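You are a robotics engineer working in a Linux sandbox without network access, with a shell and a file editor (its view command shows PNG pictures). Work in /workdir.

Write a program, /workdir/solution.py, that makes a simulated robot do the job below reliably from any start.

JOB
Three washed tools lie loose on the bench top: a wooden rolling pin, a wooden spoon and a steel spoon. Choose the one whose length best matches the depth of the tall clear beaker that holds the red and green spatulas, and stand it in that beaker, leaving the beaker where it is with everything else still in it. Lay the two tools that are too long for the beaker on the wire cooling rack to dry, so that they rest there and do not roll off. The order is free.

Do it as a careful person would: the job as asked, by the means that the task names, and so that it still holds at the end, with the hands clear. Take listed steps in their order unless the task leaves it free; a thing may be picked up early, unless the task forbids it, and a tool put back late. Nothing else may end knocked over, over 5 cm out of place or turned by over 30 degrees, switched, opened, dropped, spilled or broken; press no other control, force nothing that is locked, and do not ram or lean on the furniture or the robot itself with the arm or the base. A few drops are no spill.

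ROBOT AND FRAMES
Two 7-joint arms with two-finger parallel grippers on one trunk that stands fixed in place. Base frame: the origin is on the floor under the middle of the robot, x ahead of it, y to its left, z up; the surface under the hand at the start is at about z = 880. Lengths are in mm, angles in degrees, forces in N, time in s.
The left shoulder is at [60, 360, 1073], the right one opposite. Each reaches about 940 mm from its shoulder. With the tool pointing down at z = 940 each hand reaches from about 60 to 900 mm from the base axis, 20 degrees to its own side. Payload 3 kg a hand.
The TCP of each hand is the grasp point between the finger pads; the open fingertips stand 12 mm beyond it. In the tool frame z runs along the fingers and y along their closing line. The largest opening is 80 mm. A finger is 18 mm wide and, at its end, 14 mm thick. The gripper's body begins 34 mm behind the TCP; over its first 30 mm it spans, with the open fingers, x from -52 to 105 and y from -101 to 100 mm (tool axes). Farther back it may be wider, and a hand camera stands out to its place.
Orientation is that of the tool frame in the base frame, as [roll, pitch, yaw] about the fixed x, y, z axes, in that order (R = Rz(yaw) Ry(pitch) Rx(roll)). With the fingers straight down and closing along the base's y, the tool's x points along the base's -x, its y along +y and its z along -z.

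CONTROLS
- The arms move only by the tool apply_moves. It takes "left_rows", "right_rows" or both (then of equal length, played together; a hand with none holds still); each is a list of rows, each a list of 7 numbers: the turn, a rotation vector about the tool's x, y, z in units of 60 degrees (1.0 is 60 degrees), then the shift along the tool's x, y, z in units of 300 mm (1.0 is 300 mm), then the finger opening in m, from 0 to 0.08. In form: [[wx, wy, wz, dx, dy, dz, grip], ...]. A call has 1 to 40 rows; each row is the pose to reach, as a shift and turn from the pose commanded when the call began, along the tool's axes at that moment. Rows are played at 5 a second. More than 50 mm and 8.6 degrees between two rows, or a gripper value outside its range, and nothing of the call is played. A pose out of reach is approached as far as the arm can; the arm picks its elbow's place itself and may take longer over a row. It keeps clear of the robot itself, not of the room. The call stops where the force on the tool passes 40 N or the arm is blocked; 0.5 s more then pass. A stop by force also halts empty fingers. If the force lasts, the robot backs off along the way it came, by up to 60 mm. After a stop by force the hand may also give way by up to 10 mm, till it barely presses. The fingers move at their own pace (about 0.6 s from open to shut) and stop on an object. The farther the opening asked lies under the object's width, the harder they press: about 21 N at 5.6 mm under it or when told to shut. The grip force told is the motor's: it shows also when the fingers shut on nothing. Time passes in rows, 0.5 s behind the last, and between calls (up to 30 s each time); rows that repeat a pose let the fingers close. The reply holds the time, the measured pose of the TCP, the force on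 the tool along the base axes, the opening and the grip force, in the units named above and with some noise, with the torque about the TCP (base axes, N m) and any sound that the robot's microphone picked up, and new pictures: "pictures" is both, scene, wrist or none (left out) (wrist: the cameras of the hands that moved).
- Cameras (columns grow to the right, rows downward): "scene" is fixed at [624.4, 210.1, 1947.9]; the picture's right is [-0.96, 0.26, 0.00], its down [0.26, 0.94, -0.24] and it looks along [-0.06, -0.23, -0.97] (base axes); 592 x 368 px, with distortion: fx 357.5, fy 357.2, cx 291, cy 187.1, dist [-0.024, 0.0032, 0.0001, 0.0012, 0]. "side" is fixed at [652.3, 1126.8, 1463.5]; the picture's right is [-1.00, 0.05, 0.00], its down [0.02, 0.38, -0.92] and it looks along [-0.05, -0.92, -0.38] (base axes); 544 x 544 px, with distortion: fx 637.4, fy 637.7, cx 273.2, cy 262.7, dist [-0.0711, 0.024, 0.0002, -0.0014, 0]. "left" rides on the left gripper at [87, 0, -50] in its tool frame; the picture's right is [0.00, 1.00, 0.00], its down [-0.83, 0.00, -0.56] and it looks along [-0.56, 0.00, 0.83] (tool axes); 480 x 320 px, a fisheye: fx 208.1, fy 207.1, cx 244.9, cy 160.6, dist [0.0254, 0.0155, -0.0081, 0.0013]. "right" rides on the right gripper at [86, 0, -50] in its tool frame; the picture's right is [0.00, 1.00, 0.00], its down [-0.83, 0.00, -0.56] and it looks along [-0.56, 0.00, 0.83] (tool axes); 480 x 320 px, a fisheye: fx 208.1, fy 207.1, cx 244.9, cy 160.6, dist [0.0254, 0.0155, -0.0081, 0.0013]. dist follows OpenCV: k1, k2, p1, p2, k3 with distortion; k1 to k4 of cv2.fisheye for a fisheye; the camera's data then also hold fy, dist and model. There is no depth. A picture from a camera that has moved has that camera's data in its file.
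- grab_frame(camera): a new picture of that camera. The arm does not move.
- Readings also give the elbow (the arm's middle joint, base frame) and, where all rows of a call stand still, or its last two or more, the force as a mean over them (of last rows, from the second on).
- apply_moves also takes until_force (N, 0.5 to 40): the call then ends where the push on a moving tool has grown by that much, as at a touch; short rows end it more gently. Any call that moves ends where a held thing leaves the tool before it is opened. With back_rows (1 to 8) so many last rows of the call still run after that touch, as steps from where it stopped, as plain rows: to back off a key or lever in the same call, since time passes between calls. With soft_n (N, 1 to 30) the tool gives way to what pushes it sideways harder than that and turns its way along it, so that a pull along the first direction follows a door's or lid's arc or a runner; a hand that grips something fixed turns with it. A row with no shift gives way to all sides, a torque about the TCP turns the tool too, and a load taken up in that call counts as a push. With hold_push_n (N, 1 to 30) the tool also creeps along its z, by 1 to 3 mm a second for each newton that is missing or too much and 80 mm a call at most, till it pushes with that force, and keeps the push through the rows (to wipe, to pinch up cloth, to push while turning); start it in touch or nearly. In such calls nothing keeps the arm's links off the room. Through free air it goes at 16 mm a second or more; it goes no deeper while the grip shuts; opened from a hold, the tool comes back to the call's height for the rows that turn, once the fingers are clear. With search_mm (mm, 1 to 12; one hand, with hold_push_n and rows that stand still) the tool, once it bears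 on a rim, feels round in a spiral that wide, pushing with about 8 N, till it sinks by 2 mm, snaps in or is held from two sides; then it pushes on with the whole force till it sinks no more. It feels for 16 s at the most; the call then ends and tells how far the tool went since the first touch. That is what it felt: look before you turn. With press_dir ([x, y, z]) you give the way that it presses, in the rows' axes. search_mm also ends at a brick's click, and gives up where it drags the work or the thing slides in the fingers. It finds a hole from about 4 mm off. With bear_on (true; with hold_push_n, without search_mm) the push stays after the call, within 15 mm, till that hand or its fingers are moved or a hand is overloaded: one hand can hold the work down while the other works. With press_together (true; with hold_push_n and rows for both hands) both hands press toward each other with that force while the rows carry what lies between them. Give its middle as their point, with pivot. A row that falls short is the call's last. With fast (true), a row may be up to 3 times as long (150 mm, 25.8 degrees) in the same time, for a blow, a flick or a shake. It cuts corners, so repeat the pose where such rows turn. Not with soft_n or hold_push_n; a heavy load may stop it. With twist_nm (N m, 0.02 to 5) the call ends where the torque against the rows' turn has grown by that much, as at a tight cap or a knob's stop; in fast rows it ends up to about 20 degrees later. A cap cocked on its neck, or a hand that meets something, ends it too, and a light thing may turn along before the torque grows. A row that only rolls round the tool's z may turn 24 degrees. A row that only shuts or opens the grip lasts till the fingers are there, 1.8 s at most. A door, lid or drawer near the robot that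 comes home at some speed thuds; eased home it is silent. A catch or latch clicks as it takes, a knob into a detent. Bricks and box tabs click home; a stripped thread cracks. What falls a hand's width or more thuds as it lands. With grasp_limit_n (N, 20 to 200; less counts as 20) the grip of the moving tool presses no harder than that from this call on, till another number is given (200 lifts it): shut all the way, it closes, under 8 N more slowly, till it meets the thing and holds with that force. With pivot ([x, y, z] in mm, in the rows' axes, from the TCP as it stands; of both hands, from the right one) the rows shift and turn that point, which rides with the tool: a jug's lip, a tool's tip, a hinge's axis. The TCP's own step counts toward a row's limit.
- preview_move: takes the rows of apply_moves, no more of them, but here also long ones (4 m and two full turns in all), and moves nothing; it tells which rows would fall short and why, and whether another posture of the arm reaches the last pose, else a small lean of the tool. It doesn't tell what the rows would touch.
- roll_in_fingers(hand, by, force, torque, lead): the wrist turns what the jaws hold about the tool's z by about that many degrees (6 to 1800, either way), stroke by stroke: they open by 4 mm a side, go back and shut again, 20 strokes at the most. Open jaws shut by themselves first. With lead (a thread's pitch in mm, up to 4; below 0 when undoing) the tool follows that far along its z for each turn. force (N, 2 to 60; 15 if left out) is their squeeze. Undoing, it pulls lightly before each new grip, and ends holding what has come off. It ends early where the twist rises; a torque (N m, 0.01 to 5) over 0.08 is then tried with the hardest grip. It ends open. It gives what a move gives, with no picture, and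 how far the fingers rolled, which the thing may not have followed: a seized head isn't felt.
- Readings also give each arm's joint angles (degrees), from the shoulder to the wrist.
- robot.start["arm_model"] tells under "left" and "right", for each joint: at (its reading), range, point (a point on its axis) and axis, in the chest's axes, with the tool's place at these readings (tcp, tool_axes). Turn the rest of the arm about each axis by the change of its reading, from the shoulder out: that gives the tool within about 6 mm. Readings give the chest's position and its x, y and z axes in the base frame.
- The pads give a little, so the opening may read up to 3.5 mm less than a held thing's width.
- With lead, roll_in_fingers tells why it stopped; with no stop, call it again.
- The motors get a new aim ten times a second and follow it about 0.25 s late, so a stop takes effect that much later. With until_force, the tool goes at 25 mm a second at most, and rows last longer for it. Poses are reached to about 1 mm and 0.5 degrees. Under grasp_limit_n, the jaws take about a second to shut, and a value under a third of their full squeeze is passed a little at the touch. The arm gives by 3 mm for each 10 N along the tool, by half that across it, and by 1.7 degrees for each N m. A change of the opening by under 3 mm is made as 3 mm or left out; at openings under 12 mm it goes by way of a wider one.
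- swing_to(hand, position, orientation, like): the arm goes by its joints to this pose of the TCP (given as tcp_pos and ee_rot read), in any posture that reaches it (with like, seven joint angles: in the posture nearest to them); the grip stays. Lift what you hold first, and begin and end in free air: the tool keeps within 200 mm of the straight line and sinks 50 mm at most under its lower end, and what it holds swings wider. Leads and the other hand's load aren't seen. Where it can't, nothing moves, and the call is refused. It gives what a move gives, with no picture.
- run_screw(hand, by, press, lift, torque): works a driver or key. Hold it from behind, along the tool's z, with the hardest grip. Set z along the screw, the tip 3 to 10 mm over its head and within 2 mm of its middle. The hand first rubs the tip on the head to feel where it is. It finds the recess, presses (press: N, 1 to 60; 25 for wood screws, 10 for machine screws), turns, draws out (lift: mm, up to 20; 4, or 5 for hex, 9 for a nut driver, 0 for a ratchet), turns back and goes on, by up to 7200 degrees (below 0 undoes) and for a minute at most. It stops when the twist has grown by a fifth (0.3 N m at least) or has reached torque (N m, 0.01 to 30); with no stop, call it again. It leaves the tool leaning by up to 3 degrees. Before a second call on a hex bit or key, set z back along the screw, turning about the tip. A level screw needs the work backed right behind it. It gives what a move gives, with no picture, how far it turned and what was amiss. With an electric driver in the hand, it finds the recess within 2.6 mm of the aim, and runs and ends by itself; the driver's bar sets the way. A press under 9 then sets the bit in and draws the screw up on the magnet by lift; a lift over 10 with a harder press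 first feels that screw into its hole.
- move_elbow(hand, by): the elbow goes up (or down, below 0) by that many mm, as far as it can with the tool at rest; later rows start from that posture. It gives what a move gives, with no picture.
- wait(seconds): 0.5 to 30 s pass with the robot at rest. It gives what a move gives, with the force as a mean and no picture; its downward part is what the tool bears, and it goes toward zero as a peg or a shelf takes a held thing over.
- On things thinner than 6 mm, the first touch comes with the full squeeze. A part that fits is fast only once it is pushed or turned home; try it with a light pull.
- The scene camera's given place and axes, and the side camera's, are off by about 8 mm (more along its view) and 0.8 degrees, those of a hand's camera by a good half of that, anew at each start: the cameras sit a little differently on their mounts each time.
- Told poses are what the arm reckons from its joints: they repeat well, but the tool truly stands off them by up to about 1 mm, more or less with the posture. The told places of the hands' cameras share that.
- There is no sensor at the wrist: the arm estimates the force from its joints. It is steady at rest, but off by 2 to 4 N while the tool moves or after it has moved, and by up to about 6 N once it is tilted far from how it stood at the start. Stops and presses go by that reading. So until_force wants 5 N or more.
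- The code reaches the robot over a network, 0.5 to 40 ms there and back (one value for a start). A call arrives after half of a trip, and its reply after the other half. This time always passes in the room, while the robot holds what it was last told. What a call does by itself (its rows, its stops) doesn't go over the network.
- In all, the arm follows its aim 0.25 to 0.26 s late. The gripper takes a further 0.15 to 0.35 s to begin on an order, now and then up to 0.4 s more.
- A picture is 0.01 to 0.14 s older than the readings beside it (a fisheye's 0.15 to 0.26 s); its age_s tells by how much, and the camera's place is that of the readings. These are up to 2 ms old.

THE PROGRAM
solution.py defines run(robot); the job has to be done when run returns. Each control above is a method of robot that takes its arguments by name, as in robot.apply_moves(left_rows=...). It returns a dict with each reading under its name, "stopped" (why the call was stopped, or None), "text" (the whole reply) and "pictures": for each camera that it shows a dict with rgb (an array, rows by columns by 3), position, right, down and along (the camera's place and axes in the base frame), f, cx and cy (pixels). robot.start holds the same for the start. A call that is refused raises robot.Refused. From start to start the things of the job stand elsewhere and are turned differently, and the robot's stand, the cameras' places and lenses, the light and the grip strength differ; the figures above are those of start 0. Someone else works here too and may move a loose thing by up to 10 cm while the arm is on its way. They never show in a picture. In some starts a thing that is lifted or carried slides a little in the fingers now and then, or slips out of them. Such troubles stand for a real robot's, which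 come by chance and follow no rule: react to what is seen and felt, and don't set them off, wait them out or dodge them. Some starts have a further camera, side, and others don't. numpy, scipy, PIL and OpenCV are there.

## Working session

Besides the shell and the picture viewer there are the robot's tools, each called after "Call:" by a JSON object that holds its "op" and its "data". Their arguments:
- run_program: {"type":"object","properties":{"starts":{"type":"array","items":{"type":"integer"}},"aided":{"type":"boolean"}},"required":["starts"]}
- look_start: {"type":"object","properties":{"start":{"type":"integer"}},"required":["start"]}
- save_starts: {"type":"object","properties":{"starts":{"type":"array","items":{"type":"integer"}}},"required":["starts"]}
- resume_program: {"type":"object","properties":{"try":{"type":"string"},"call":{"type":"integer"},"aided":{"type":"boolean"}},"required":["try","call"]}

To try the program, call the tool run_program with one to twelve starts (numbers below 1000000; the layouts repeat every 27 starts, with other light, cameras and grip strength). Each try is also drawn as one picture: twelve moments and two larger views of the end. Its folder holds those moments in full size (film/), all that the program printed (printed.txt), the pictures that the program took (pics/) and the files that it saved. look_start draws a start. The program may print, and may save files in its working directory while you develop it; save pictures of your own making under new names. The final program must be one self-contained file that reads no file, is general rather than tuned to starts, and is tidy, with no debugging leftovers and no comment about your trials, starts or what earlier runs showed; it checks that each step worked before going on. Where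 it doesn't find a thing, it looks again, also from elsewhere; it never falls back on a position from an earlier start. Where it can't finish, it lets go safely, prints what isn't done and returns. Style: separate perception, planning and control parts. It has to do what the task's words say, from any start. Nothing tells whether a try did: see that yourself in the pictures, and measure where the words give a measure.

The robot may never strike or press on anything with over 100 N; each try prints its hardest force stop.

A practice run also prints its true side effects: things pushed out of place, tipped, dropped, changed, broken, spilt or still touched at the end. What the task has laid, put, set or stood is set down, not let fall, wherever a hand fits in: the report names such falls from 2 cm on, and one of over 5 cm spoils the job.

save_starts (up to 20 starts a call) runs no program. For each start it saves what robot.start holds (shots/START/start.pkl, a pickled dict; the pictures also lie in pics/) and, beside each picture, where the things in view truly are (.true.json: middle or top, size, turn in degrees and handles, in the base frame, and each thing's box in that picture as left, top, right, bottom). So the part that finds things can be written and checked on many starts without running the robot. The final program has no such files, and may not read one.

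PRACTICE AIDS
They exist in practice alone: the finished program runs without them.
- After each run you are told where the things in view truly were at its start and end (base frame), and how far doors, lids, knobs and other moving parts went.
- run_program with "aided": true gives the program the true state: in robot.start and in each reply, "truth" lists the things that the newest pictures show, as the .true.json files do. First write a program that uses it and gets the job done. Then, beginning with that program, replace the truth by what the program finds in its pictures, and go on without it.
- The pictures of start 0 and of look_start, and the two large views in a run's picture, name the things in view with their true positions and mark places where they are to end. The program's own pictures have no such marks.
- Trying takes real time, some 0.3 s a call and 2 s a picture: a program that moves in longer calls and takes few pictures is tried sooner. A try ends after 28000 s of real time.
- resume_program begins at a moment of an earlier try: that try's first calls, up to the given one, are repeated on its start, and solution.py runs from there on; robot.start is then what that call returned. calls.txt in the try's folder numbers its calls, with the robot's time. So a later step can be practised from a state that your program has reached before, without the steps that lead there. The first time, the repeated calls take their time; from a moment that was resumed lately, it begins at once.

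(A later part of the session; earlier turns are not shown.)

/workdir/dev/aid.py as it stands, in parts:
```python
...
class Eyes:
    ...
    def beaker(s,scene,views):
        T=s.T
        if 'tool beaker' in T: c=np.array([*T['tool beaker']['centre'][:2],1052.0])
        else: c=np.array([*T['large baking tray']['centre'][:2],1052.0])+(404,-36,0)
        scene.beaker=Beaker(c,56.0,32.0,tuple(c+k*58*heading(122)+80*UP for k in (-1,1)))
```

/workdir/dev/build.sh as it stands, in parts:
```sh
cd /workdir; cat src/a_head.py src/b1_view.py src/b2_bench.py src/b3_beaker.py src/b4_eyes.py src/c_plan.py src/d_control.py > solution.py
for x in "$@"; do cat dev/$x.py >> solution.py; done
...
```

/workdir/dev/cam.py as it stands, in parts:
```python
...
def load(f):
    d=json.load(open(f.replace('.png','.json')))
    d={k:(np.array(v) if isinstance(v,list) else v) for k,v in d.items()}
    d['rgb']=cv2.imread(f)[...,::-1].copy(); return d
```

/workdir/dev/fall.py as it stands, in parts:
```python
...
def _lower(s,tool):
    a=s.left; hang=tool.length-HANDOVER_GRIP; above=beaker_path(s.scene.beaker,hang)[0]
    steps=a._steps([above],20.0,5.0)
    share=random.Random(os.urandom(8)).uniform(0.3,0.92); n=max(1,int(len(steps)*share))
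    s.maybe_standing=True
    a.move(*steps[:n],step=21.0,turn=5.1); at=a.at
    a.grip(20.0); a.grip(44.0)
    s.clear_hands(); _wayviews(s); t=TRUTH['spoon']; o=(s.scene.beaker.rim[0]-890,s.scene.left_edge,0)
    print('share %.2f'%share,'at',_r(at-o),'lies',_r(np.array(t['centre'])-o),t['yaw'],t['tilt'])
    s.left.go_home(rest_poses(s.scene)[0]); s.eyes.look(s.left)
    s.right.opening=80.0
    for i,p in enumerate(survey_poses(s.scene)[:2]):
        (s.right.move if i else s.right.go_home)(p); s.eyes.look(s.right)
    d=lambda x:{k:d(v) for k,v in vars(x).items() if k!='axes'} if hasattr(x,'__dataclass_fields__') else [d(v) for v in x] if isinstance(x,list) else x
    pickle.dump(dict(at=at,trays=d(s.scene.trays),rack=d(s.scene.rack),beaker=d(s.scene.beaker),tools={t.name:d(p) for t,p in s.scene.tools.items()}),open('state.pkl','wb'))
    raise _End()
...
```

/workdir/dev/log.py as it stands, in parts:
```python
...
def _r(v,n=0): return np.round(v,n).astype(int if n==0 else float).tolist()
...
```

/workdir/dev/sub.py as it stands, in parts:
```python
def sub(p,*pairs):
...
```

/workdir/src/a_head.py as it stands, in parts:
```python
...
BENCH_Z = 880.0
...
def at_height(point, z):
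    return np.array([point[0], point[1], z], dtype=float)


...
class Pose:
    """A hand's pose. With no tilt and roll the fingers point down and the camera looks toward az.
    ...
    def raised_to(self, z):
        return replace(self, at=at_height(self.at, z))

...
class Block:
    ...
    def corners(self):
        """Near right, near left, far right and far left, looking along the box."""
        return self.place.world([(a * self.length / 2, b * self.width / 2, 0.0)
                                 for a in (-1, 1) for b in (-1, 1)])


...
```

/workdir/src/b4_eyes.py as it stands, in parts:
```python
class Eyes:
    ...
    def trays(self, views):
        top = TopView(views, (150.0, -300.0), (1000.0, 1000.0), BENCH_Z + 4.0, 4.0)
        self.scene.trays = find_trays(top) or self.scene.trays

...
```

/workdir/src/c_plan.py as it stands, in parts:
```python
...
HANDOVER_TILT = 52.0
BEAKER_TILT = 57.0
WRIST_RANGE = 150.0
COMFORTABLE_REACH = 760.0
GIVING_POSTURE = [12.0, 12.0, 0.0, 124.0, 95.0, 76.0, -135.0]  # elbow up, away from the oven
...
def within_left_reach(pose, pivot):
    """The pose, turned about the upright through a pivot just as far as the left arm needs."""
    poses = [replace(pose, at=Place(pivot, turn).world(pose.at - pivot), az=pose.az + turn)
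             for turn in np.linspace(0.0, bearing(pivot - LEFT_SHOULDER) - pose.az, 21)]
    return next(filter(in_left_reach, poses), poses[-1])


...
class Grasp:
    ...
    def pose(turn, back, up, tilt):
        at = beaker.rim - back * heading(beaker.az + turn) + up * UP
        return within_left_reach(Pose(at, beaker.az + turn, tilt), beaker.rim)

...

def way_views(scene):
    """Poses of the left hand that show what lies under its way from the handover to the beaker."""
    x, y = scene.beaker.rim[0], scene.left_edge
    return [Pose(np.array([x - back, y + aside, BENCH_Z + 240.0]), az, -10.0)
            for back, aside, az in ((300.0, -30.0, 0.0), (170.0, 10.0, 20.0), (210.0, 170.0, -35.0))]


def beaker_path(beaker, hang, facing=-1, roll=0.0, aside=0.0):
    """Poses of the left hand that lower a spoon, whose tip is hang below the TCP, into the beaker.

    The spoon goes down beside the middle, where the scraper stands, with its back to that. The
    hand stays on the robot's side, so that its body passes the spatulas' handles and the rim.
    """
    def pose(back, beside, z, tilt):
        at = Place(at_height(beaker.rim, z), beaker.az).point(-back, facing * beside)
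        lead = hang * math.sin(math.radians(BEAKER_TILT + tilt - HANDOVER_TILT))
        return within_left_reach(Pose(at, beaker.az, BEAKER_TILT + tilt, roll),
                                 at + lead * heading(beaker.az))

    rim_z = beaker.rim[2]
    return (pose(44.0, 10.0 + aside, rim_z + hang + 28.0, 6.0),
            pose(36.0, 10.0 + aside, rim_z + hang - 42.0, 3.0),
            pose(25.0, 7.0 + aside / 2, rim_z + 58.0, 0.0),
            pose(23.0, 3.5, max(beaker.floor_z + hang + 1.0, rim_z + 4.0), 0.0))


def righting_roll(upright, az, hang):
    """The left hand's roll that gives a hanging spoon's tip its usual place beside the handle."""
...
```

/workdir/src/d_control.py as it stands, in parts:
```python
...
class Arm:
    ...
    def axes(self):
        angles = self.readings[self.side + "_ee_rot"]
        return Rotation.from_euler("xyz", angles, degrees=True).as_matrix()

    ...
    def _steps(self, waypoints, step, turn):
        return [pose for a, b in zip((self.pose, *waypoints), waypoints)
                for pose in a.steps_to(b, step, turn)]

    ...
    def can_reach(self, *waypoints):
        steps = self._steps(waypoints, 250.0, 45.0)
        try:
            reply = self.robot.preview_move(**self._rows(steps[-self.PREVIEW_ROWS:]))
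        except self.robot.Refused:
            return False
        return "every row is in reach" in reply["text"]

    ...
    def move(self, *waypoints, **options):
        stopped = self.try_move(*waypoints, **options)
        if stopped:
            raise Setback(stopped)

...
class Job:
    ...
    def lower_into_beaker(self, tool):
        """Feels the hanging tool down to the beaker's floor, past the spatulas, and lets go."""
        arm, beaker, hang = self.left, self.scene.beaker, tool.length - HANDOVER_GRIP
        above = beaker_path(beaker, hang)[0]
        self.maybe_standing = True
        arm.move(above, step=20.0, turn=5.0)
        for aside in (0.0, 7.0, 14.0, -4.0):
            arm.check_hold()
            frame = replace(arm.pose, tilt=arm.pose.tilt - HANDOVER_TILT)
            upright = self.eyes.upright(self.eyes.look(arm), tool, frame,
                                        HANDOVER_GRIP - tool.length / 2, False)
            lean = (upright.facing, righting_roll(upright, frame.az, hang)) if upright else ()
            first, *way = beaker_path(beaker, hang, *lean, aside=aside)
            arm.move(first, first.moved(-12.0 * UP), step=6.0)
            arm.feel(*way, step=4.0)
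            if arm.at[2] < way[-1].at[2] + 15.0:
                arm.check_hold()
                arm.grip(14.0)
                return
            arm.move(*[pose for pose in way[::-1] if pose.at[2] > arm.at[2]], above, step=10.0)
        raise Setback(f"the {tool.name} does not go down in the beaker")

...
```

Call:
{"op": "run_program", "data": {"starts": [6,7,8,10,13,14,20,3,30,33,34,35], "aided": true}}

```text
start 6: the program ran to its end; ended at 118 s after 76 calls; force stops 0; side effects: none; picture: runs/029_start6/film.png
truly, at the start (base frame, mm): spoon middle [562.0, -113.0, 889.0], turned -112.0 degrees; beaker top [890.0, 253.0, 884.0], turned -90.0 degrees; rolling pin middle [436.0, -392.0, 908.0], turned -18.0 degrees; rack top [790.0, -170.0, 898.0], turned -90.0 degrees; wooden spoon middle [297.0, -113.0, 888.0], turned -117.0 degrees; raw croissant middle [476.0, 164.0, 907.0]; raw croissant middle [686.0, 148.0, 908.0]; raw croissant middle [573.0, 271.0, 908.0]; large baking tray middle [486.0, 289.0, 893.0], turned 1.0 degrees; stiff baking liner middle [486.0, 289.0, 882.0], turned 1.0 degrees; raw croissant middle [410.0, 295.0, 909.0]; raw croissant middle [503.0, 410.0, 907.0]; spatula middle [866.0, 285.0, 1008.0], turned -60.0 degrees; raw croissant middle [664.0, 414.0, 911.0]; spatula middle [911.0, 220.0, 1008.0], turned 122.0 degrees; tool beaker middle [890.0, 253.0, 966.0], turned -90.0 degrees
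truly, at the end (base frame, mm): spoon middle [515.0, -12.0, 889.0], turned -13.0 degrees; beaker top [890.0, 253.0, 884.0], turned -90.0 degrees; rolling pin middle [436.0, -392.0, 908.0], turned -18.0 degrees; rack top [790.0, -170.0, 898.0], turned -90.0 degrees; wooden spoon middle [297.0, -113.0, 888.0], turned -117.0 degrees; cooling rack middle [790.0, -170.0, 889.0], turned -90.0 degrees; raw croissant middle [573.0, 271.0, 908.0]; raw croissant middle [503.0, 410.0, 907.0]; raw croissant middle [476.0, 164.0, 907.0]; large baking tray middle [486.0, 289.0, 893.0], turned 1.0 degrees; raw croissant middle [410.0, 295.0, 909.0]; stiff baking liner middle [486.0, 289.0, 882.0], turned 1.0 degrees; raw croissant middle [664.0, 414.0, 911.0]; raw croissant middle [686.0, 148.0, 908.0]; spatula middle [866.0, 285.0, 1008.0], turned -60.0 degrees
share 0.36 at [638, -98, 1190] lies [516, -80, 889] -13.0 0

start 7: the program ran to its end; ended at 114 s after 74 calls; force stops 0; side effects: none; picture: runs/029_start7/film.png
truly, at the start (base frame, mm): spoon middle [450.0, -45.0, 889.0], turned -90.0 degrees; beaker top [890.0, 253.0, 884.0], turned -90.0 degrees; rolling pin middle [548.0, -395.0, 908.0], turned -98.0 degrees; rack top [846.0, -220.0, 898.0], turned -96.0 degrees; wooden spoon middle [336.0, -209.0, 888.0], turned 103.0 degrees; raw croissant middle [686.0, 148.0, 908.0]; spatula middle [866.0, 285.0, 1008.0], turned -60.0 degrees; raw croissant middle [573.0, 271.0, 908.0]; spatula middle [911.0, 220.0, 1008.0], turned 122.0 degrees; tool beaker middle [890.0, 253.0, 966.0], turned -90.0 degrees; raw croissant middle [476.0, 164.0, 907.0]; bowl scraper middle [891.0, 252.0, 938.0], turned 32.0 degrees; large baking tray middle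 [486.0, 289.0, 893.0], turned 1.0 degrees; stiff baking liner middle [486.0, 289.0, 882.0], turned 1.0 degrees; raw croissant middle [664.0, 414.0, 911.0]; raw croissant middle [410.0, 295.0, 909.0]
truly, at the end (base frame, mm): spoon middle [579.0, 32.0, 889.0], turned -4.0 degrees; beaker top [890.0, 253.0, 884.0], turned -90.0 degrees; rolling pin middle [548.0, -395.0, 908.0], turned -98.0 degrees; rack top [846.0, -220.0, 898.0], turned -96.0 degrees; wooden spoon middle [336.0, -209.0, 888.0], turned 103.0 degrees; raw croissant middle [573.0, 271.0, 908.0]; cooling rack middle [846.0, -220.0, 889.0], turned -96.0 degrees; raw croissant middle [476.0, 164.0, 907.0]; raw croissant middle [503.0, 410.0, 907.0]; large baking tray middle [486.0, 289.0, 893.0], turned 1.0 degrees; raw croissant middle [410.0, 295.0, 909.0]; stiff baking liner middle [486.0, 289.0, 882.0], turned 1.0 degrees; raw croissant middle [664.0, 414.0, 911.0]; raw croissant middle [686.0, 148.0, 908.0]; spatula middle [866.0, 285.0, 1008.0], turned -60.0 degrees
share 0.53 at [690, -38, 1201] lies [578, -34, 889] -4.0 14

start 8: the program ran to its end; ended at 60 s after 60 calls; force stops 0; side effects: none; picture: runs/029_start8/film.png
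truly, at the start (base frame, mm): spoon middle [600.0, -86.0, 889.0], turned -168.0 degrees; beaker top [940.0, 253.0, 884.0], turned -90.0 degrees; rolling pin middle [421.0, -417.0, 908.0], turned 24.0 degrees; rack top [840.0, -170.0, 898.0], turned -90.0 degrees; wooden spoon middle [450.0, -112.0, 888.0], turned -90.0 degrees; baking ring middle [385.0, 663.0, 912.0], turned -90.0 degrees; raw cinnamon swirl middle [385.0, 662.0, 904.0]; raw croissant middle [341.0, 438.0, 908.0]; baking ring middle [430.0, 766.0, 912.0], turned -90.0 degrees; raw cinnamon swirl middle [430.0, 767.0, 901.0]; baking tray middle [372.0, 761.0, 893.0], turned -90.0 degrees; stiff baking liner middle [372.0, 761.0, 882.0], turned -90.0 degrees; raw croissant middle [553.0, 410.0, 907.0]; raw chocolate roll middle [646.0, 674.0, 908.0]; baking ring middle [355.0, 856.0, 912.0], turned -90.0 degrees; raw cinnamon swirl middle [356.0, 856.0, 903.0]
truly, at the end (base frame, mm): spoon middle [600.0, -86.0, 889.0], turned -168.0 degrees; beaker top [940.0, 253.0, 884.0], turned -90.0 degrees; rolling pin middle [421.0, -417.0, 908.0], turned 24.0 degrees; rack top [840.0, -170.0, 898.0], turned -90.0 degrees; wooden spoon middle [450.0, -112.0, 888.0], turned -90.0 degrees; raw croissant middle [736.0, 148.0, 908.0]; raw croissant middle [526.0, 164.0, 907.0]; spatula middle [961.0, 220.0, 1008.0], turned 122.0 degrees; raw croissant middle [623.0, 271.0, 908.0]; spatula middle [916.0, 285.0, 1008.0], turned -60.0 degrees; tool beaker middle [940.0, 253.0, 966.0], turned -90.0 degrees; bowl scraper middle [941.0, 252.0, 938.0], turned 32.0 degrees; cooling rack middle [840.0, -170.0, 889.0], turned -90.0 degrees; large baking tray middle [536.0, 289.0, 893.0], turned 1.0 degrees; stiff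 baking liner middle [536.0, 289.0, 882.0], turned 1.0 degrees; raw croissant middle [714.0, 414.0, 911.0]
Setback: 19.1 _wayviews the left hand fell short
Setback: 19.9 withdraw_left the left hand fell short
Setback: 24.2 _wayviews the left hand fell short
Setback: 25.1 withdraw_left the left hand fell short
Setback: 29.1 _wayviews the left hand fell short
Setback: 29.9 withdraw_left the left hand fell short
Setback: 33.9 _wayviews the left hand fell short
Setback: 34.8 withdraw_left the left hand fell short
Setback: 38.9 _wayviews the left hand fell short
Setback: 39.6 withdraw_left the left hand fell short
Setback: 43.7 _wayviews the left hand fell short
Setback: 44.5 withdraw_left the left hand fell short
Setback: 48.4 _wayviews the left hand fell short
Setback: 49.1 withdraw_left the left hand fell short
Setback: 53.4 _wayviews the left hand fell short
Setback: 54.1 withdraw_left the left hand fell short
Setback: 58.1 _wayviews the left hand fell short
Setback: 59.0 withdraw_left the left hand fell short
Not done: the steel spoon is not known to be in its place.
Not done: the rolling pin is not known to be in its place.
Not done: the wooden spoon is not known to be in its place.
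time 60.0

start 10: the program ran to its end; ended at 116 s after 75 calls; force stops 0; side effects: none; picture: runs/029_start10/film.png
truly, at the start (base frame, mm): spoon middle [400.0, -50.0, 889.0], turned 161.0 degrees; beaker top [890.0, 253.0, 884.0], turned -90.0 degrees; rolling pin middle [455.0, -353.0, 908.0], turned -90.0 degrees; rack top [758.0, -204.0, 898.0], turned 161.0 degrees; wooden spoon middle [235.0, -178.0, 888.0], turned -84.0 degrees; raw croissant middle [476.0, 164.0, 907.0]; raw croissant middle [410.0, 294.0, 909.0]; large baking tray middle [487.0, 289.0, 893.0], turned 1.0 degrees; stiff baking liner middle [487.0, 289.0, 882.0], turned 1.0 degrees; raw croissant middle [573.0, 271.0, 908.0]; raw croissant middle [686.0, 148.0, 908.0]; cooling rack middle [758.0, -204.0, 889.0], turned 161.0 degrees; raw croissant middle [292.0, 438.0, 908.0]
truly, at the end (base frame, mm): spoon middle [796.0, 141.0, 903.0], turned 30.0 degrees; beaker top [890.0, 253.0, 884.0], turned -90.0 degrees; rolling pin middle [455.0, -353.0, 908.0], turned -90.0 degrees; rack top [758.0, -204.0, 898.0], turned 161.0 degrees; wooden spoon middle [235.0, -178.0, 888.0], turned -84.0 degrees; cooling rack middle [758.0, -204.0, 889.0], turned 161.0 degrees; raw croissant middle [573.0, 271.0, 908.0]; raw croissant middle [503.0, 410.0, 907.0]; raw croissant middle [476.0, 164.0, 907.0]; large baking tray middle [487.0, 289.0, 893.0], turned 1.0 degrees; raw croissant middle [410.0, 294.0, 909.0]; stiff baking liner middle [487.0, 289.0, 882.0], turned 1.0 degrees; raw croissant middle [665.0, 414.0, 911.0]; raw croissant middle [686.0, 148.0, 908.0]; spatula middle [866.0, 285.0, 1008.0], turned -60.0 degrees
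share 0.90 at [820, 110, 1241] lies [794, 73, 903] 30.0 16

start 13: the program ran to its end; ended at 117 s after 75 calls; force stops 0; side effects: none; picture: runs/029_start13/film.png
truly, at the start (base frame, mm): spoon middle [546.0, -194.0, 889.0], turned -93.0 degrees; beaker top [890.0, 203.0, 884.0], turned -90.0 degrees; rolling pin middle [386.0, -473.0, 908.0], turned -158.0 degrees; rack top [814.0, -233.0, 898.0], turned -89.0 degrees; wooden spoon middle [380.0, -194.0, 888.0], turned 64.0 degrees; raw croissant middle [476.0, 114.0, 907.0]; raw croissant middle [686.0, 98.0, 908.0]; raw croissant middle [573.0, 221.0, 908.0]; large baking tray middle [486.0, 239.0, 893.0], turned 1.0 degrees; stiff baking liner middle [486.0, 239.0, 882.0], turned 1.0 degrees; raw croissant middle [410.0, 245.0, 909.0]; raw croissant middle [503.0, 360.0, 907.0]; raw croissant middle [664.0, 364.0, 911.0]; spatula middle [866.0, 235.0, 1008.0], turned -60.0 degrees; tool beaker middle [890.0, 203.0, 966.0], turned -90.0 degrees; spatula middle [911.0, 170.0, 1008.0], turned 122.0 degrees
truly, at the end (base frame, mm): spoon middle [631.0, 43.0, 906.0], turned -62.0 degrees; beaker top [890.0, 203.0, 884.0], turned -90.0 degrees; rolling pin middle [386.0, -473.0, 908.0], turned -158.0 degrees; rack top [814.0, -233.0, 898.0], turned -89.0 degrees; wooden spoon middle [380.0, -194.0, 888.0], turned 64.0 degrees; cooling rack middle [814.0, -233.0, 889.0], turned -89.0 degrees; raw croissant middle [573.0, 221.0, 908.0]; raw croissant middle [503.0, 360.0, 907.0]; raw croissant middle [476.0, 114.0, 907.0]; large baking tray middle [486.0, 239.0, 893.0], turned 1.0 degrees; raw croissant middle [410.0, 245.0, 909.0]; stiff baking liner middle [486.0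, 239.0, 882.0], turned 1.0 degrees; raw croissant middle [664.0, 364.0, 911.0]; raw croissant middle [686.0, 98.0, 908.0]; spatula middle [866.0, 235.0, 1008.0], turned -60.0 degrees
share 0.45 at [663, -68, 1207] lies [631, 25, 906] -62.0 15

start 14: the program ran to its end; ended at 114 s after 74 calls; force stops 0; side effects: none; picture: runs/029_start14/film.png
truly, at the start (base frame, mm): spoon middle [286.0, -113.0, 889.0], turned -57.0 degrees; beaker top [890.0, 253.0, 884.0], turned -90.0 degrees; rolling pin middle [455.0, -353.0, 908.0], turned -90.0 degrees; rack top [739.0, -321.0, 898.0], turned 4.0 degrees; wooden spoon middle [400.0, -112.0, 888.0], turned -90.0 degrees; raw croissant middle [476.0, 164.0, 907.0]; cooling rack middle [739.0, -321.0, 889.0], turned 4.0 degrees; raw croissant middle [410.0, 295.0, 909.0]; large baking tray middle [486.0, 289.0, 893.0], turned 1.0 degrees; stiff baking liner middle [486.0, 289.0, 882.0], turned 1.0 degrees; raw croissant middle [573.0, 271.0, 908.0]
truly, at the end (base frame, mm): spoon middle [686.0, 108.0, 893.0], turned 5.0 degrees; beaker top [890.0, 253.0, 884.0], turned -90.0 degrees; rolling pin middle [455.0, -353.0, 908.0], turned -90.0 degrees; rack top [739.0, -321.0, 898.0], turned 4.0 degrees; wooden spoon middle [400.0, -112.0, 888.0], turned -90.0 degrees; cooling rack middle [739.0, -321.0, 889.0], turned 4.0 degrees; raw croissant middle [573.0, 271.0, 908.0]; raw croissant middle [503.0, 410.0, 907.0]; raw croissant middle [476.0, 164.0, 907.0]; large baking tray middle [486.0, 289.0, 893.0], turned 1.0 degrees; raw croissant middle [410.0, 295.0, 909.0]; stiff baking liner middle [486.0, 289.0, 882.0], turned 1.0 degrees; raw croissant middle [664.0, 414.0, 911.0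]; raw croissant middle [686.0, 148.0, 907.0]; spatula middle [866.0, 285.0, 1008.0], turned -60.0 degrees
share 0.70 at [756, 32, 1222] lies [686, 37, 893] 5.0 40

start 20: the program ran to its end; ended at 120 s after 83 calls; force stops 0; side effects: none; picture: runs/029_start20/film.png
truly, at the start (base frame, mm): spoon middle [450.0, 155.0, 889.0], turned -90.0 degrees; beaker top [890.0, 453.0, 884.0], turned -90.0 degrees; rolling pin middle [595.0, -242.0, 908.0], turned -178.0 degrees; rack top [723.0, -20.0, 898.0], turned 176.0 degrees; wooden spoon middle [291.0, -41.0, 888.0], turned -124.0 degrees; raw croissant middle [476.0, 364.0, 907.0]; raw croissant middle [686.0, 348.0, 908.0]; cooling rack middle [723.0, -20.0, 889.0], turned 176.0 degrees; raw croissant middle [573.0, 471.0, 908.0]; large baking tray middle [487.0, 489.0, 893.0], turned 1.0 degrees; stiff baking liner middle [487.0, 489.0, 882.0], turned 1.0 degrees; raw croissant middle [410.0, 494.0, 909.0]; spatula middle [866.0, 485.0, 1008.0], turned -60.0 degrees; mouldy bun middle [924.0, -301.0, 898.0]; spatula middle [911.0, 420.0, 1008.0], turned 122.0 degrees; raw croissant middle [503.0, 610.0, 907.0]
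truly, at the end (base frame, mm): spoon middle [710.0, 342.0, 935.0], turned -6.0 degrees; beaker top [890.0, 453.0, 884.0], turned -90.0 degrees; rolling pin middle [595.0, -242.0, 908.0], turned -178.0 degrees; rack top [723.0, -20.0, 898.0], turned 176.0 degrees; wooden spoon middle [291.0, -41.0, 888.0], turned -124.0 degrees; cooling rack middle [723.0, -20.0, 889.0], turned 176.0 degrees; raw croissant middle [573.0, 471.0, 908.0]; raw croissant middle [476.0, 364.0, 907.0]; raw croissant middle [503.0, 610.0, 907.0]; large baking tray middle [487.0, 489.0, 893.0], turned 1.0 degrees; raw croissant middle [410.0, 494.0, 909.0]; stiff baking liner middle [487.0, 489.0, 882.0], turned 1.0 degrees; raw croissant middle [665.0, 614.0, 911.0]; raw croissant middle [686.0, 348.0, 907.0]; spatula middle [866.0, 485.0, 1008.0], turned -60.0 degrees
share 0.77 at [769, 56, 1228] lies [708, 76, 935] -6.0 38

start 3: the program ran to its end; ended at 113 s after 74 calls; force stops 0; side effects: none; picture: runs/029_start3/film.png
truly, at the start (base frame, mm): spoon middle [450.0, 55.0, 889.0], turned -90.0 degrees; beaker top [890.0, 353.0, 884.0], turned -90.0 degrees; rolling pin middle [455.0, -253.0, 908.0], turned -90.0 degrees; rack top [754.0, -123.0, 898.0], turned -73.0 degrees; wooden spoon middle [400.0, -12.0, 888.0], turned -90.0 degrees; raw croissant middle [686.0, 248.0, 908.0]; raw croissant middle [476.0, 264.0, 907.0]; raw croissant middle [573.0, 371.0, 908.0]; large baking tray middle [486.0, 389.0, 893.0], turned 1.0 degrees; stiff baking liner middle [486.0, 389.0, 882.0], turned 1.0 degrees; spatula middle [866.0, 385.0, 1008.0], turned -60.0 degrees; raw croissant middle [410.0, 395.0, 909.0]; spatula middle [911.0, 320.0, 1008.0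], turned 122.0 degrees; tool beaker middle [890.0, 353.0, 966.0], turned -90.0 degrees; bowl scraper middle [891.0, 352.0, 938.0], turned 32.0 degrees; raw croissant middle [664.0, 514.0, 911.0]
truly, at the end (base frame, mm): spoon middle [650.0, 205.0, 892.0], turned -3.0 degrees; beaker top [890.0, 353.0, 884.0], turned -90.0 degrees; rolling pin middle [455.0, -253.0, 908.0], turned -90.0 degrees; rack top [754.0, -123.0, 898.0], turned -73.0 degrees; wooden spoon middle [400.0, -12.0, 888.0], turned -90.0 degrees; cooling rack middle [754.0, -123.0, 889.0], turned -73.0 degrees; raw croissant middle [573.0, 371.0, 908.0]; raw croissant middle [476.0, 264.0, 907.0]; raw croissant middle [503.0, 510.0, 907.0]; large baking tray middle [486.0, 389.0, 893.0], turned 1.0 degrees; raw croissant middle [410.0, 395.0, 909.0]; stiff baking liner middle [486.0, 389.0, 882.0], turned 1.0 degrees; raw croissant middle [664.0, 514.0, 911.0]; raw croissant middle [686.0, 248.0, 907.0]; spatula middle [866.0, 385.0, 1008.0], turned -60.0 degrees
share 0.64 at [733, 12, 1217] lies [648, 42, 892] -3.0 23

start 30: the program ran to its end; ended at 111 s after 74 calls; force stops 0; side effects: none; picture: runs/029_start30/film.png
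truly, at the start (base frame, mm): spoon middle [450.0, 55.0, 889.0], turned -90.0 degrees; beaker top [890.0, 353.0, 884.0], turned -90.0 degrees; rolling pin middle [455.0, -253.0, 908.0], turned -90.0 degrees; rack top [754.0, -123.0, 898.0], turned -73.0 degrees; wooden spoon middle [400.0, -13.0, 888.0], turned -90.0 degrees; raw croissant middle [573.0, 371.0, 908.0]; raw croissant middle [686.0, 248.0, 908.0]; raw croissant middle [476.0, 264.0, 907.0]; large baking tray middle [487.0, 389.0, 893.0], turned 1.0 degrees; stiff baking liner middle [487.0, 389.0, 882.0], turned 1.0 degrees; spatula middle [866.0, 385.0, 1008.0], turned -60.0 degrees; raw croissant middle [410.0, 394.0, 909.0]; raw croissant middle [665.0, 514.0, 911.0]; raw croissant middle [503.0, 510.0, 907.0]; spatula middle [911.0, 320.0, 1008.0], turned 122.0 degrees; tool beaker middle [890.0, 353.0, 966.0], turned -90.0 degrees
truly, at the end (base frame, mm): spoon middle [686.0, 208.0, 893.0], turned 5.0 degrees; beaker top [890.0, 353.0, 884.0], turned -90.0 degrees; rolling pin middle [455.0, -253.0, 908.0], turned -90.0 degrees; rack top [754.0, -123.0, 898.0], turned -73.0 degrees; wooden spoon middle [400.0, -13.0, 888.0], turned -90.0 degrees; cooling rack middle [754.0, -123.0, 889.0], turned -73.0 degrees; raw croissant middle [573.0, 371.0, 908.0]; raw croissant middle [476.0, 264.0, 907.0]; raw croissant middle [503.0, 510.0, 907.0]; large baking tray middle [487.0, 389.0, 893.0], turned 1.0 degrees; raw croissant middle [410.0, 394.0, 909.0]; stiff baking liner middle [487.0, 389.0, 882.0], turned 1.0 degrees; raw croissant middle [665.0, 514.0, 911.0]; raw croissant middle [686.0, 248.0, 907.0]; spatula middle [866.0, 385.0, 1008.0], turned -60.0 degrees
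share 0.72 at [755, 36, 1223] lies [685, 42, 893] 5.0 40

start 33: the program ran to its end; ended at 115 s after 75 calls; force stops 0; side effects: none; picture: runs/029_start33/film.png
truly, at the start (base frame, mm): spoon middle [562.0, -113.0, 889.0], turned -112.0 degrees; beaker top [890.0, 253.0, 884.0], turned -90.0 degrees; rolling pin middle [436.0, -392.0, 908.0], turned -18.0 degrees; rack top [790.0, -170.0, 898.0], turned -90.0 degrees; wooden spoon middle [297.0, -113.0, 888.0], turned -117.0 degrees; raw croissant middle [686.0, 148.0, 908.0]; raw croissant middle [573.0, 271.0, 908.0]; raw croissant middle [476.0, 164.0, 907.0]; large baking tray middle [486.0, 289.0, 893.0], turned 1.0 degrees; stiff baking liner middle [486.0, 289.0, 882.0], turned 1.0 degrees; spatula middle [866.0, 285.0, 1008.0], turned -60.0 degrees; raw croissant middle [410.0, 295.0, 909.0]; spatula middle [911.0, 220.0, 1008.0], turned 122.0 degrees; tool beaker middle [890.0, 253.0, 966.0], turned -90.0 degrees; raw croissant middle [664.0, 414.0, 911.0]; raw croissant middle [503.0, 410.0, 907.0]
truly, at the end (base frame, mm): spoon middle [799.0, 232.0, 903.0], turned -40.0 degrees; beaker top [890.0, 253.0, 884.0], turned -90.0 degrees; rolling pin middle [436.0, -392.0, 908.0], turned -18.0 degrees; rack top [790.0, -170.0, 898.0], turned -90.0 degrees; wooden spoon middle [297.0, -113.0, 888.0], turned -117.0 degrees; cooling rack middle [790.0, -170.0, 889.0], turned -90.0 degrees; raw croissant middle [573.0, 271.0, 908.0]; raw croissant middle [503.0, 410.0, 907.0]; large baking tray middle [486.0, 289.0, 893.0], turned 1.0 degrees; raw croissant middle [476.0, 164.0, 907.0]; raw croissant middle [410.0, 295.0, 909.0]; stiff baking liner middle [486.0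, 289.0, 882.0], turned 1.0 degrees; raw croissant middle [664.0, 414.0, 911.0]; raw croissant middle [686.0, 148.0, 908.0]; spatula middle [866.0, 285.0, 1008.0], turned -60.0 degrees
share 0.85 at [809, 89, 1237] lies [799, 160, 903] -40.0 12

start 34: the program ran to its end; ended at 121 s after 76 calls; force stops 0; side effects: none; picture: runs/029_start34/film.png
truly, at the start (base frame, mm): spoon middle [450.0, -45.0, 889.0], turned -90.0 degrees; beaker top [890.0, 253.0, 884.0], turned -90.0 degrees; rolling pin middle [548.0, -395.0, 908.0], turned -98.0 degrees; rack top [846.0, -220.0, 898.0], turned -96.0 degrees; wooden spoon middle [336.0, -209.0, 888.0], turned 103.0 degrees; raw croissant middle [686.0, 148.0, 908.0]; raw croissant middle [476.0, 164.0, 907.0]; raw croissant middle [573.0, 271.0, 908.0]; spatula middle [866.0, 285.0, 1008.0], turned -60.0 degrees; spatula middle [911.0, 220.0, 1008.0], turned 122.0 degrees; tool beaker middle [890.0, 253.0, 966.0], turned -90.0 degrees; large baking tray middle [486.0, 289.0, 893.0], turned 1.0 degrees; stiff baking liner middle [486.0, 289.0, 882.0], turned 1.0 degrees; bowl scraper middle [891.0, 252.0, 938.0], turned 32.0 degrees; raw croissant middle [410.0, 295.0, 909.0]
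truly, at the end (base frame, mm): spoon middle [705.0, 136.0, 935.0], turned -21.0 degrees; beaker top [890.0, 253.0, 884.0], turned -90.0 degrees; rolling pin middle [548.0, -395.0, 908.0], turned -98.0 degrees; rack top [846.0, -220.0, 898.0], turned -96.0 degrees; wooden spoon middle [336.0, -209.0, 888.0], turned 103.0 degrees; raw croissant middle [573.0, 271.0, 908.0]; cooling rack middle [846.0, -220.0, 889.0], turned -96.0 degrees; raw croissant middle [476.0, 164.0, 907.0]; raw croissant middle [503.0, 410.0, 907.0]; large baking tray middle [486.0, 289.0, 893.0], turned 1.0 degrees; raw croissant middle [410.0, 295.0, 909.0]; stiff baking liner middle [486.0, 289.0, 882.0], turned 1.0 degrees; raw croissant middle [664.0, 414.0, 911.0]; raw croissant middle [686.0, 148.0, 907.0]; spatula middle [866.0, 285.0, 1008.0], turned -60.0 degrees
share 0.71 at [759, 38, 1224] lies [705, 72, 935] -21.0 38

start 35: the program ran to its end; ended at 61 s after 60 calls; force stops 0; side effects: none; picture: runs/029_start35/film.png
truly, at the start (base frame, mm): spoon middle [600.0, -86.0, 889.0], turned -168.0 degrees; beaker top [940.0, 253.0, 884.0], turned -90.0 degrees; rolling pin middle [421.0, -417.0, 908.0], turned 24.0 degrees; rack top [840.0, -170.0, 898.0], turned -90.0 degrees; wooden spoon middle [450.0, -113.0, 888.0], turned -90.0 degrees; raw croissant middle [526.0, 164.0, 907.0]; raw croissant middle [736.0, 148.0, 908.0]; raw croissant middle [623.0, 271.0, 908.0]; large baking tray middle [537.0, 289.0, 893.0], turned 1.0 degrees; stiff baking liner middle [537.0, 289.0, 882.0], turned 1.0 degrees; raw croissant middle [460.0, 294.0, 909.0]; cooling rack middle [840.0, -170.0, 889.0], turned -90.0 degrees; spatula middle [916.0,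 285.0, 1008.0], turned -60.0 degrees; raw croissant middle [553.0, 410.0, 907.0]; spatula middle [961.0, 220.0, 1008.0], turned 122.0 degrees; tool beaker middle [940.0, 253.0, 966.0], turned -90.0 degrees
truly, at the end (base frame, mm): spoon middle [600.0, -86.0, 889.0], turned -168.0 degrees; beaker top [940.0, 253.0, 884.0], turned -90.0 degrees; rolling pin middle [421.0, -417.0, 908.0], turned 24.0 degrees; rack top [840.0, -170.0, 898.0], turned -90.0 degrees; wooden spoon middle [450.0, -113.0, 888.0], turned -90.0 degrees; raw croissant middle [736.0, 148.0, 908.0]; spatula middle [961.0, 220.0, 1008.0], turned 122.0 degrees; raw croissant middle [526.0, 164.0, 907.0]; raw croissant middle [623.0, 271.0, 908.0]; spatula middle [916.0, 285.0, 1008.0], turned -60.0 degrees; tool beaker middle [940.0, 253.0, 966.0], turned -90.0 degrees; bowl scraper middle [941.0, 252.0, 938.0], turned 32.0 degrees; cooling rack middle [840.0, -170.0, 889.0], turned -90.0 degrees; large baking tray middle [537.0, 289.0, 893.0], turned 1.0 degrees; stiff baking liner middle [537.0, 289.0, 882.0], turned 1.0 degrees; raw croissant middle [715.0, 414.0, 911.0]
Setback: 18.9 _wayviews the left hand fell short
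Setback: 19.8 withdraw_left the left hand fell short
Setback: 24.4 _wayviews the left hand fell short
Setback: 25.2 withdraw_left the left hand fell short
Setback: 29.4 _wayviews the left hand fell short
Setback: 30.1 withdraw_left the left hand fell short
Setback: 34.0 _wayviews the left hand fell short
Setback: 34.7 withdraw_left the left hand fell short
Setback: 38.7 _wayviews the left hand fell short
Setback: 39.4 withdraw_left the left hand fell short
Setback: 43.3 _wayviews the left hand fell short
Setback: 44.2 withdraw_left the left hand fell short
Setback: 48.8 _wayviews the left hand fell short
Setback: 50.2 withdraw_left the left hand fell short
Setback: 54.1 _wayviews the left hand fell short
Setback: 54.8 withdraw_left the left hand fell short
Setback: 59.4 _wayviews the left hand fell short
Setback: 60.1 withdraw_left the left hand fell short
Not done: the steel spoon is not known to be in its place.
Not done: the rolling pin is not known to be in its place.
Not done: the wooden spoon is not known to be in its place.
time 61.0
```

```bash
cd /workdir && python3 - <<'E'
import sys; sys.path.insert(0,'dev')
from sub import sub
sub('src/c_plan.py',(('def way_views','def beaker_path'),
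'''def way_views(scene):
    """Poses of the left hand that show what lies under its way from the handover to the beaker."""
    x, y = scene.beaker.rim[0], scene.left_edge
    return [Pose(np.array([x - back, y + aside, BENCH_Z + 230.0]), az, tilt)
            for back, aside, az, tilt in ((310.0, -10.0, -20.0, -10.0), (210.0, 30.0, -10.0, 0.0),
                                          (230.0, 170.0, -35.0, -5.0))]


def way_to_beaker(start, goal, hang, scene):
    """Poses of the left hand that take a spoon, whose tip is hang below the TCP, to the goal.

    The tip goes ahead, low over the trays' corner. Should the spoon slip, it falls backward, with
    its handle toward the open bench and not among the food.
    """
    def leaning(tip, az):
        at = tip - hang * Pose(tip, az, CARRYING_LEAN).axes[:, 2]
        return within_left_reach(Pose(at, az, HANDOVER_TILT + CARRYING_LEAN), tip)

    if not scene.trays:
        return [start.raised_to(goal.at[2]), goal]
    corner, low = scene.trays[0].corners[2], BENCH_Z + 85.0
    rim = at_height(corner + (-60.0, 0.0, 0.0), low)
    return [leaning((rim + at_height(start.at, low)) / 2, 28.0), leaning(rim, 55.0),
            leaning(at_height(corner + (-15.0, 45.0, 0.0), goal.at[2] - hang), 55.0), goal]


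'''),('WRIST_RANGE = 150.0\n','CARRYING_LEAN = 16.0\nWRIST_RANGE = 150.0\n'))
sub('src/d_control.py',('arm.move(above, step=20.0, turn=5.0)','arm.move(*way_to_beaker(arm.pose, above, hang, self.scene), step=20.0, turn=5.0)'))
sub('dev/fall.py',('steps=a._steps([above],20.0,5.0)','way=way_to_beaker(a.pose,above,hang,s.scene); steps=a._steps(way,20.0,5.0); print("reach",a.can_reach(*steps[1::2]),[round(p.az) for p in way],len(steps))'),
 ('at=a.at\n','at=a.at; tip=a.at+hang*replace(a.pose,tilt=a.pose.tilt-HANDOVER_TILT).axes[:,2]; q=_r(a.joints); az=round(a.pose.az)\n'),
 ("'at',_r(at-o)","'tip',_r(tip-o),az,q"),('uniform(0.3,0.92)','uniform(0.35,0.9)'))
E
sh dev/build.sh log fall; python3 - <<'E'
import pickle
st=pickle.load(open('/workdir/shots/0/start.pkl','rb'))
print([j['range'] for j in st['arm_model']['left']['joints']] if 'joints' in st['arm_model']['left'] else st['arm_model']['left'])
E
```

```text
{'at': [14.07, 0.5, 5.03, 100.7, -0.05, 78.83, 19.21], 'range': [[-164.0, 164.0], [-99.0, 99.0], [-164.0, 164.0], [6.0, 174.0], [-164.0, 164.0], [-33.0, 179.0], [-209.0, 119.0]], 'point': [[60.0, 360.0, 0.0], [60.0, 360.0, 0.0], [62.7, 359.3, 316.0], [140.6, 332.3, 315.3], [511.7, 203.8, 321.6], [511.7, 203.8, 321.6], [594.8, 175.1, 214.6]], 'axis': [[0.0, 0.0, -1.0], [0.2431, 0.97, 0.0], [-0.0085, 0.0021, -1.0], [0.3272, 0.945, -0.0008], [-0.9269, 0.3211, 0.1942], [0.3274, 0.9449, 0.0], [0.0004, -0.0002, 1.0]], 'slides': [False, False, False, False, False, False, False], 'tcp': [594.8, 175.1, 114.6], 'tool_axes': [[-1.0, -0.0017, 0.0004], [-0.0017, 1.0, 0.0002], [-0.0004, 0.0002, -1.0]]}
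```

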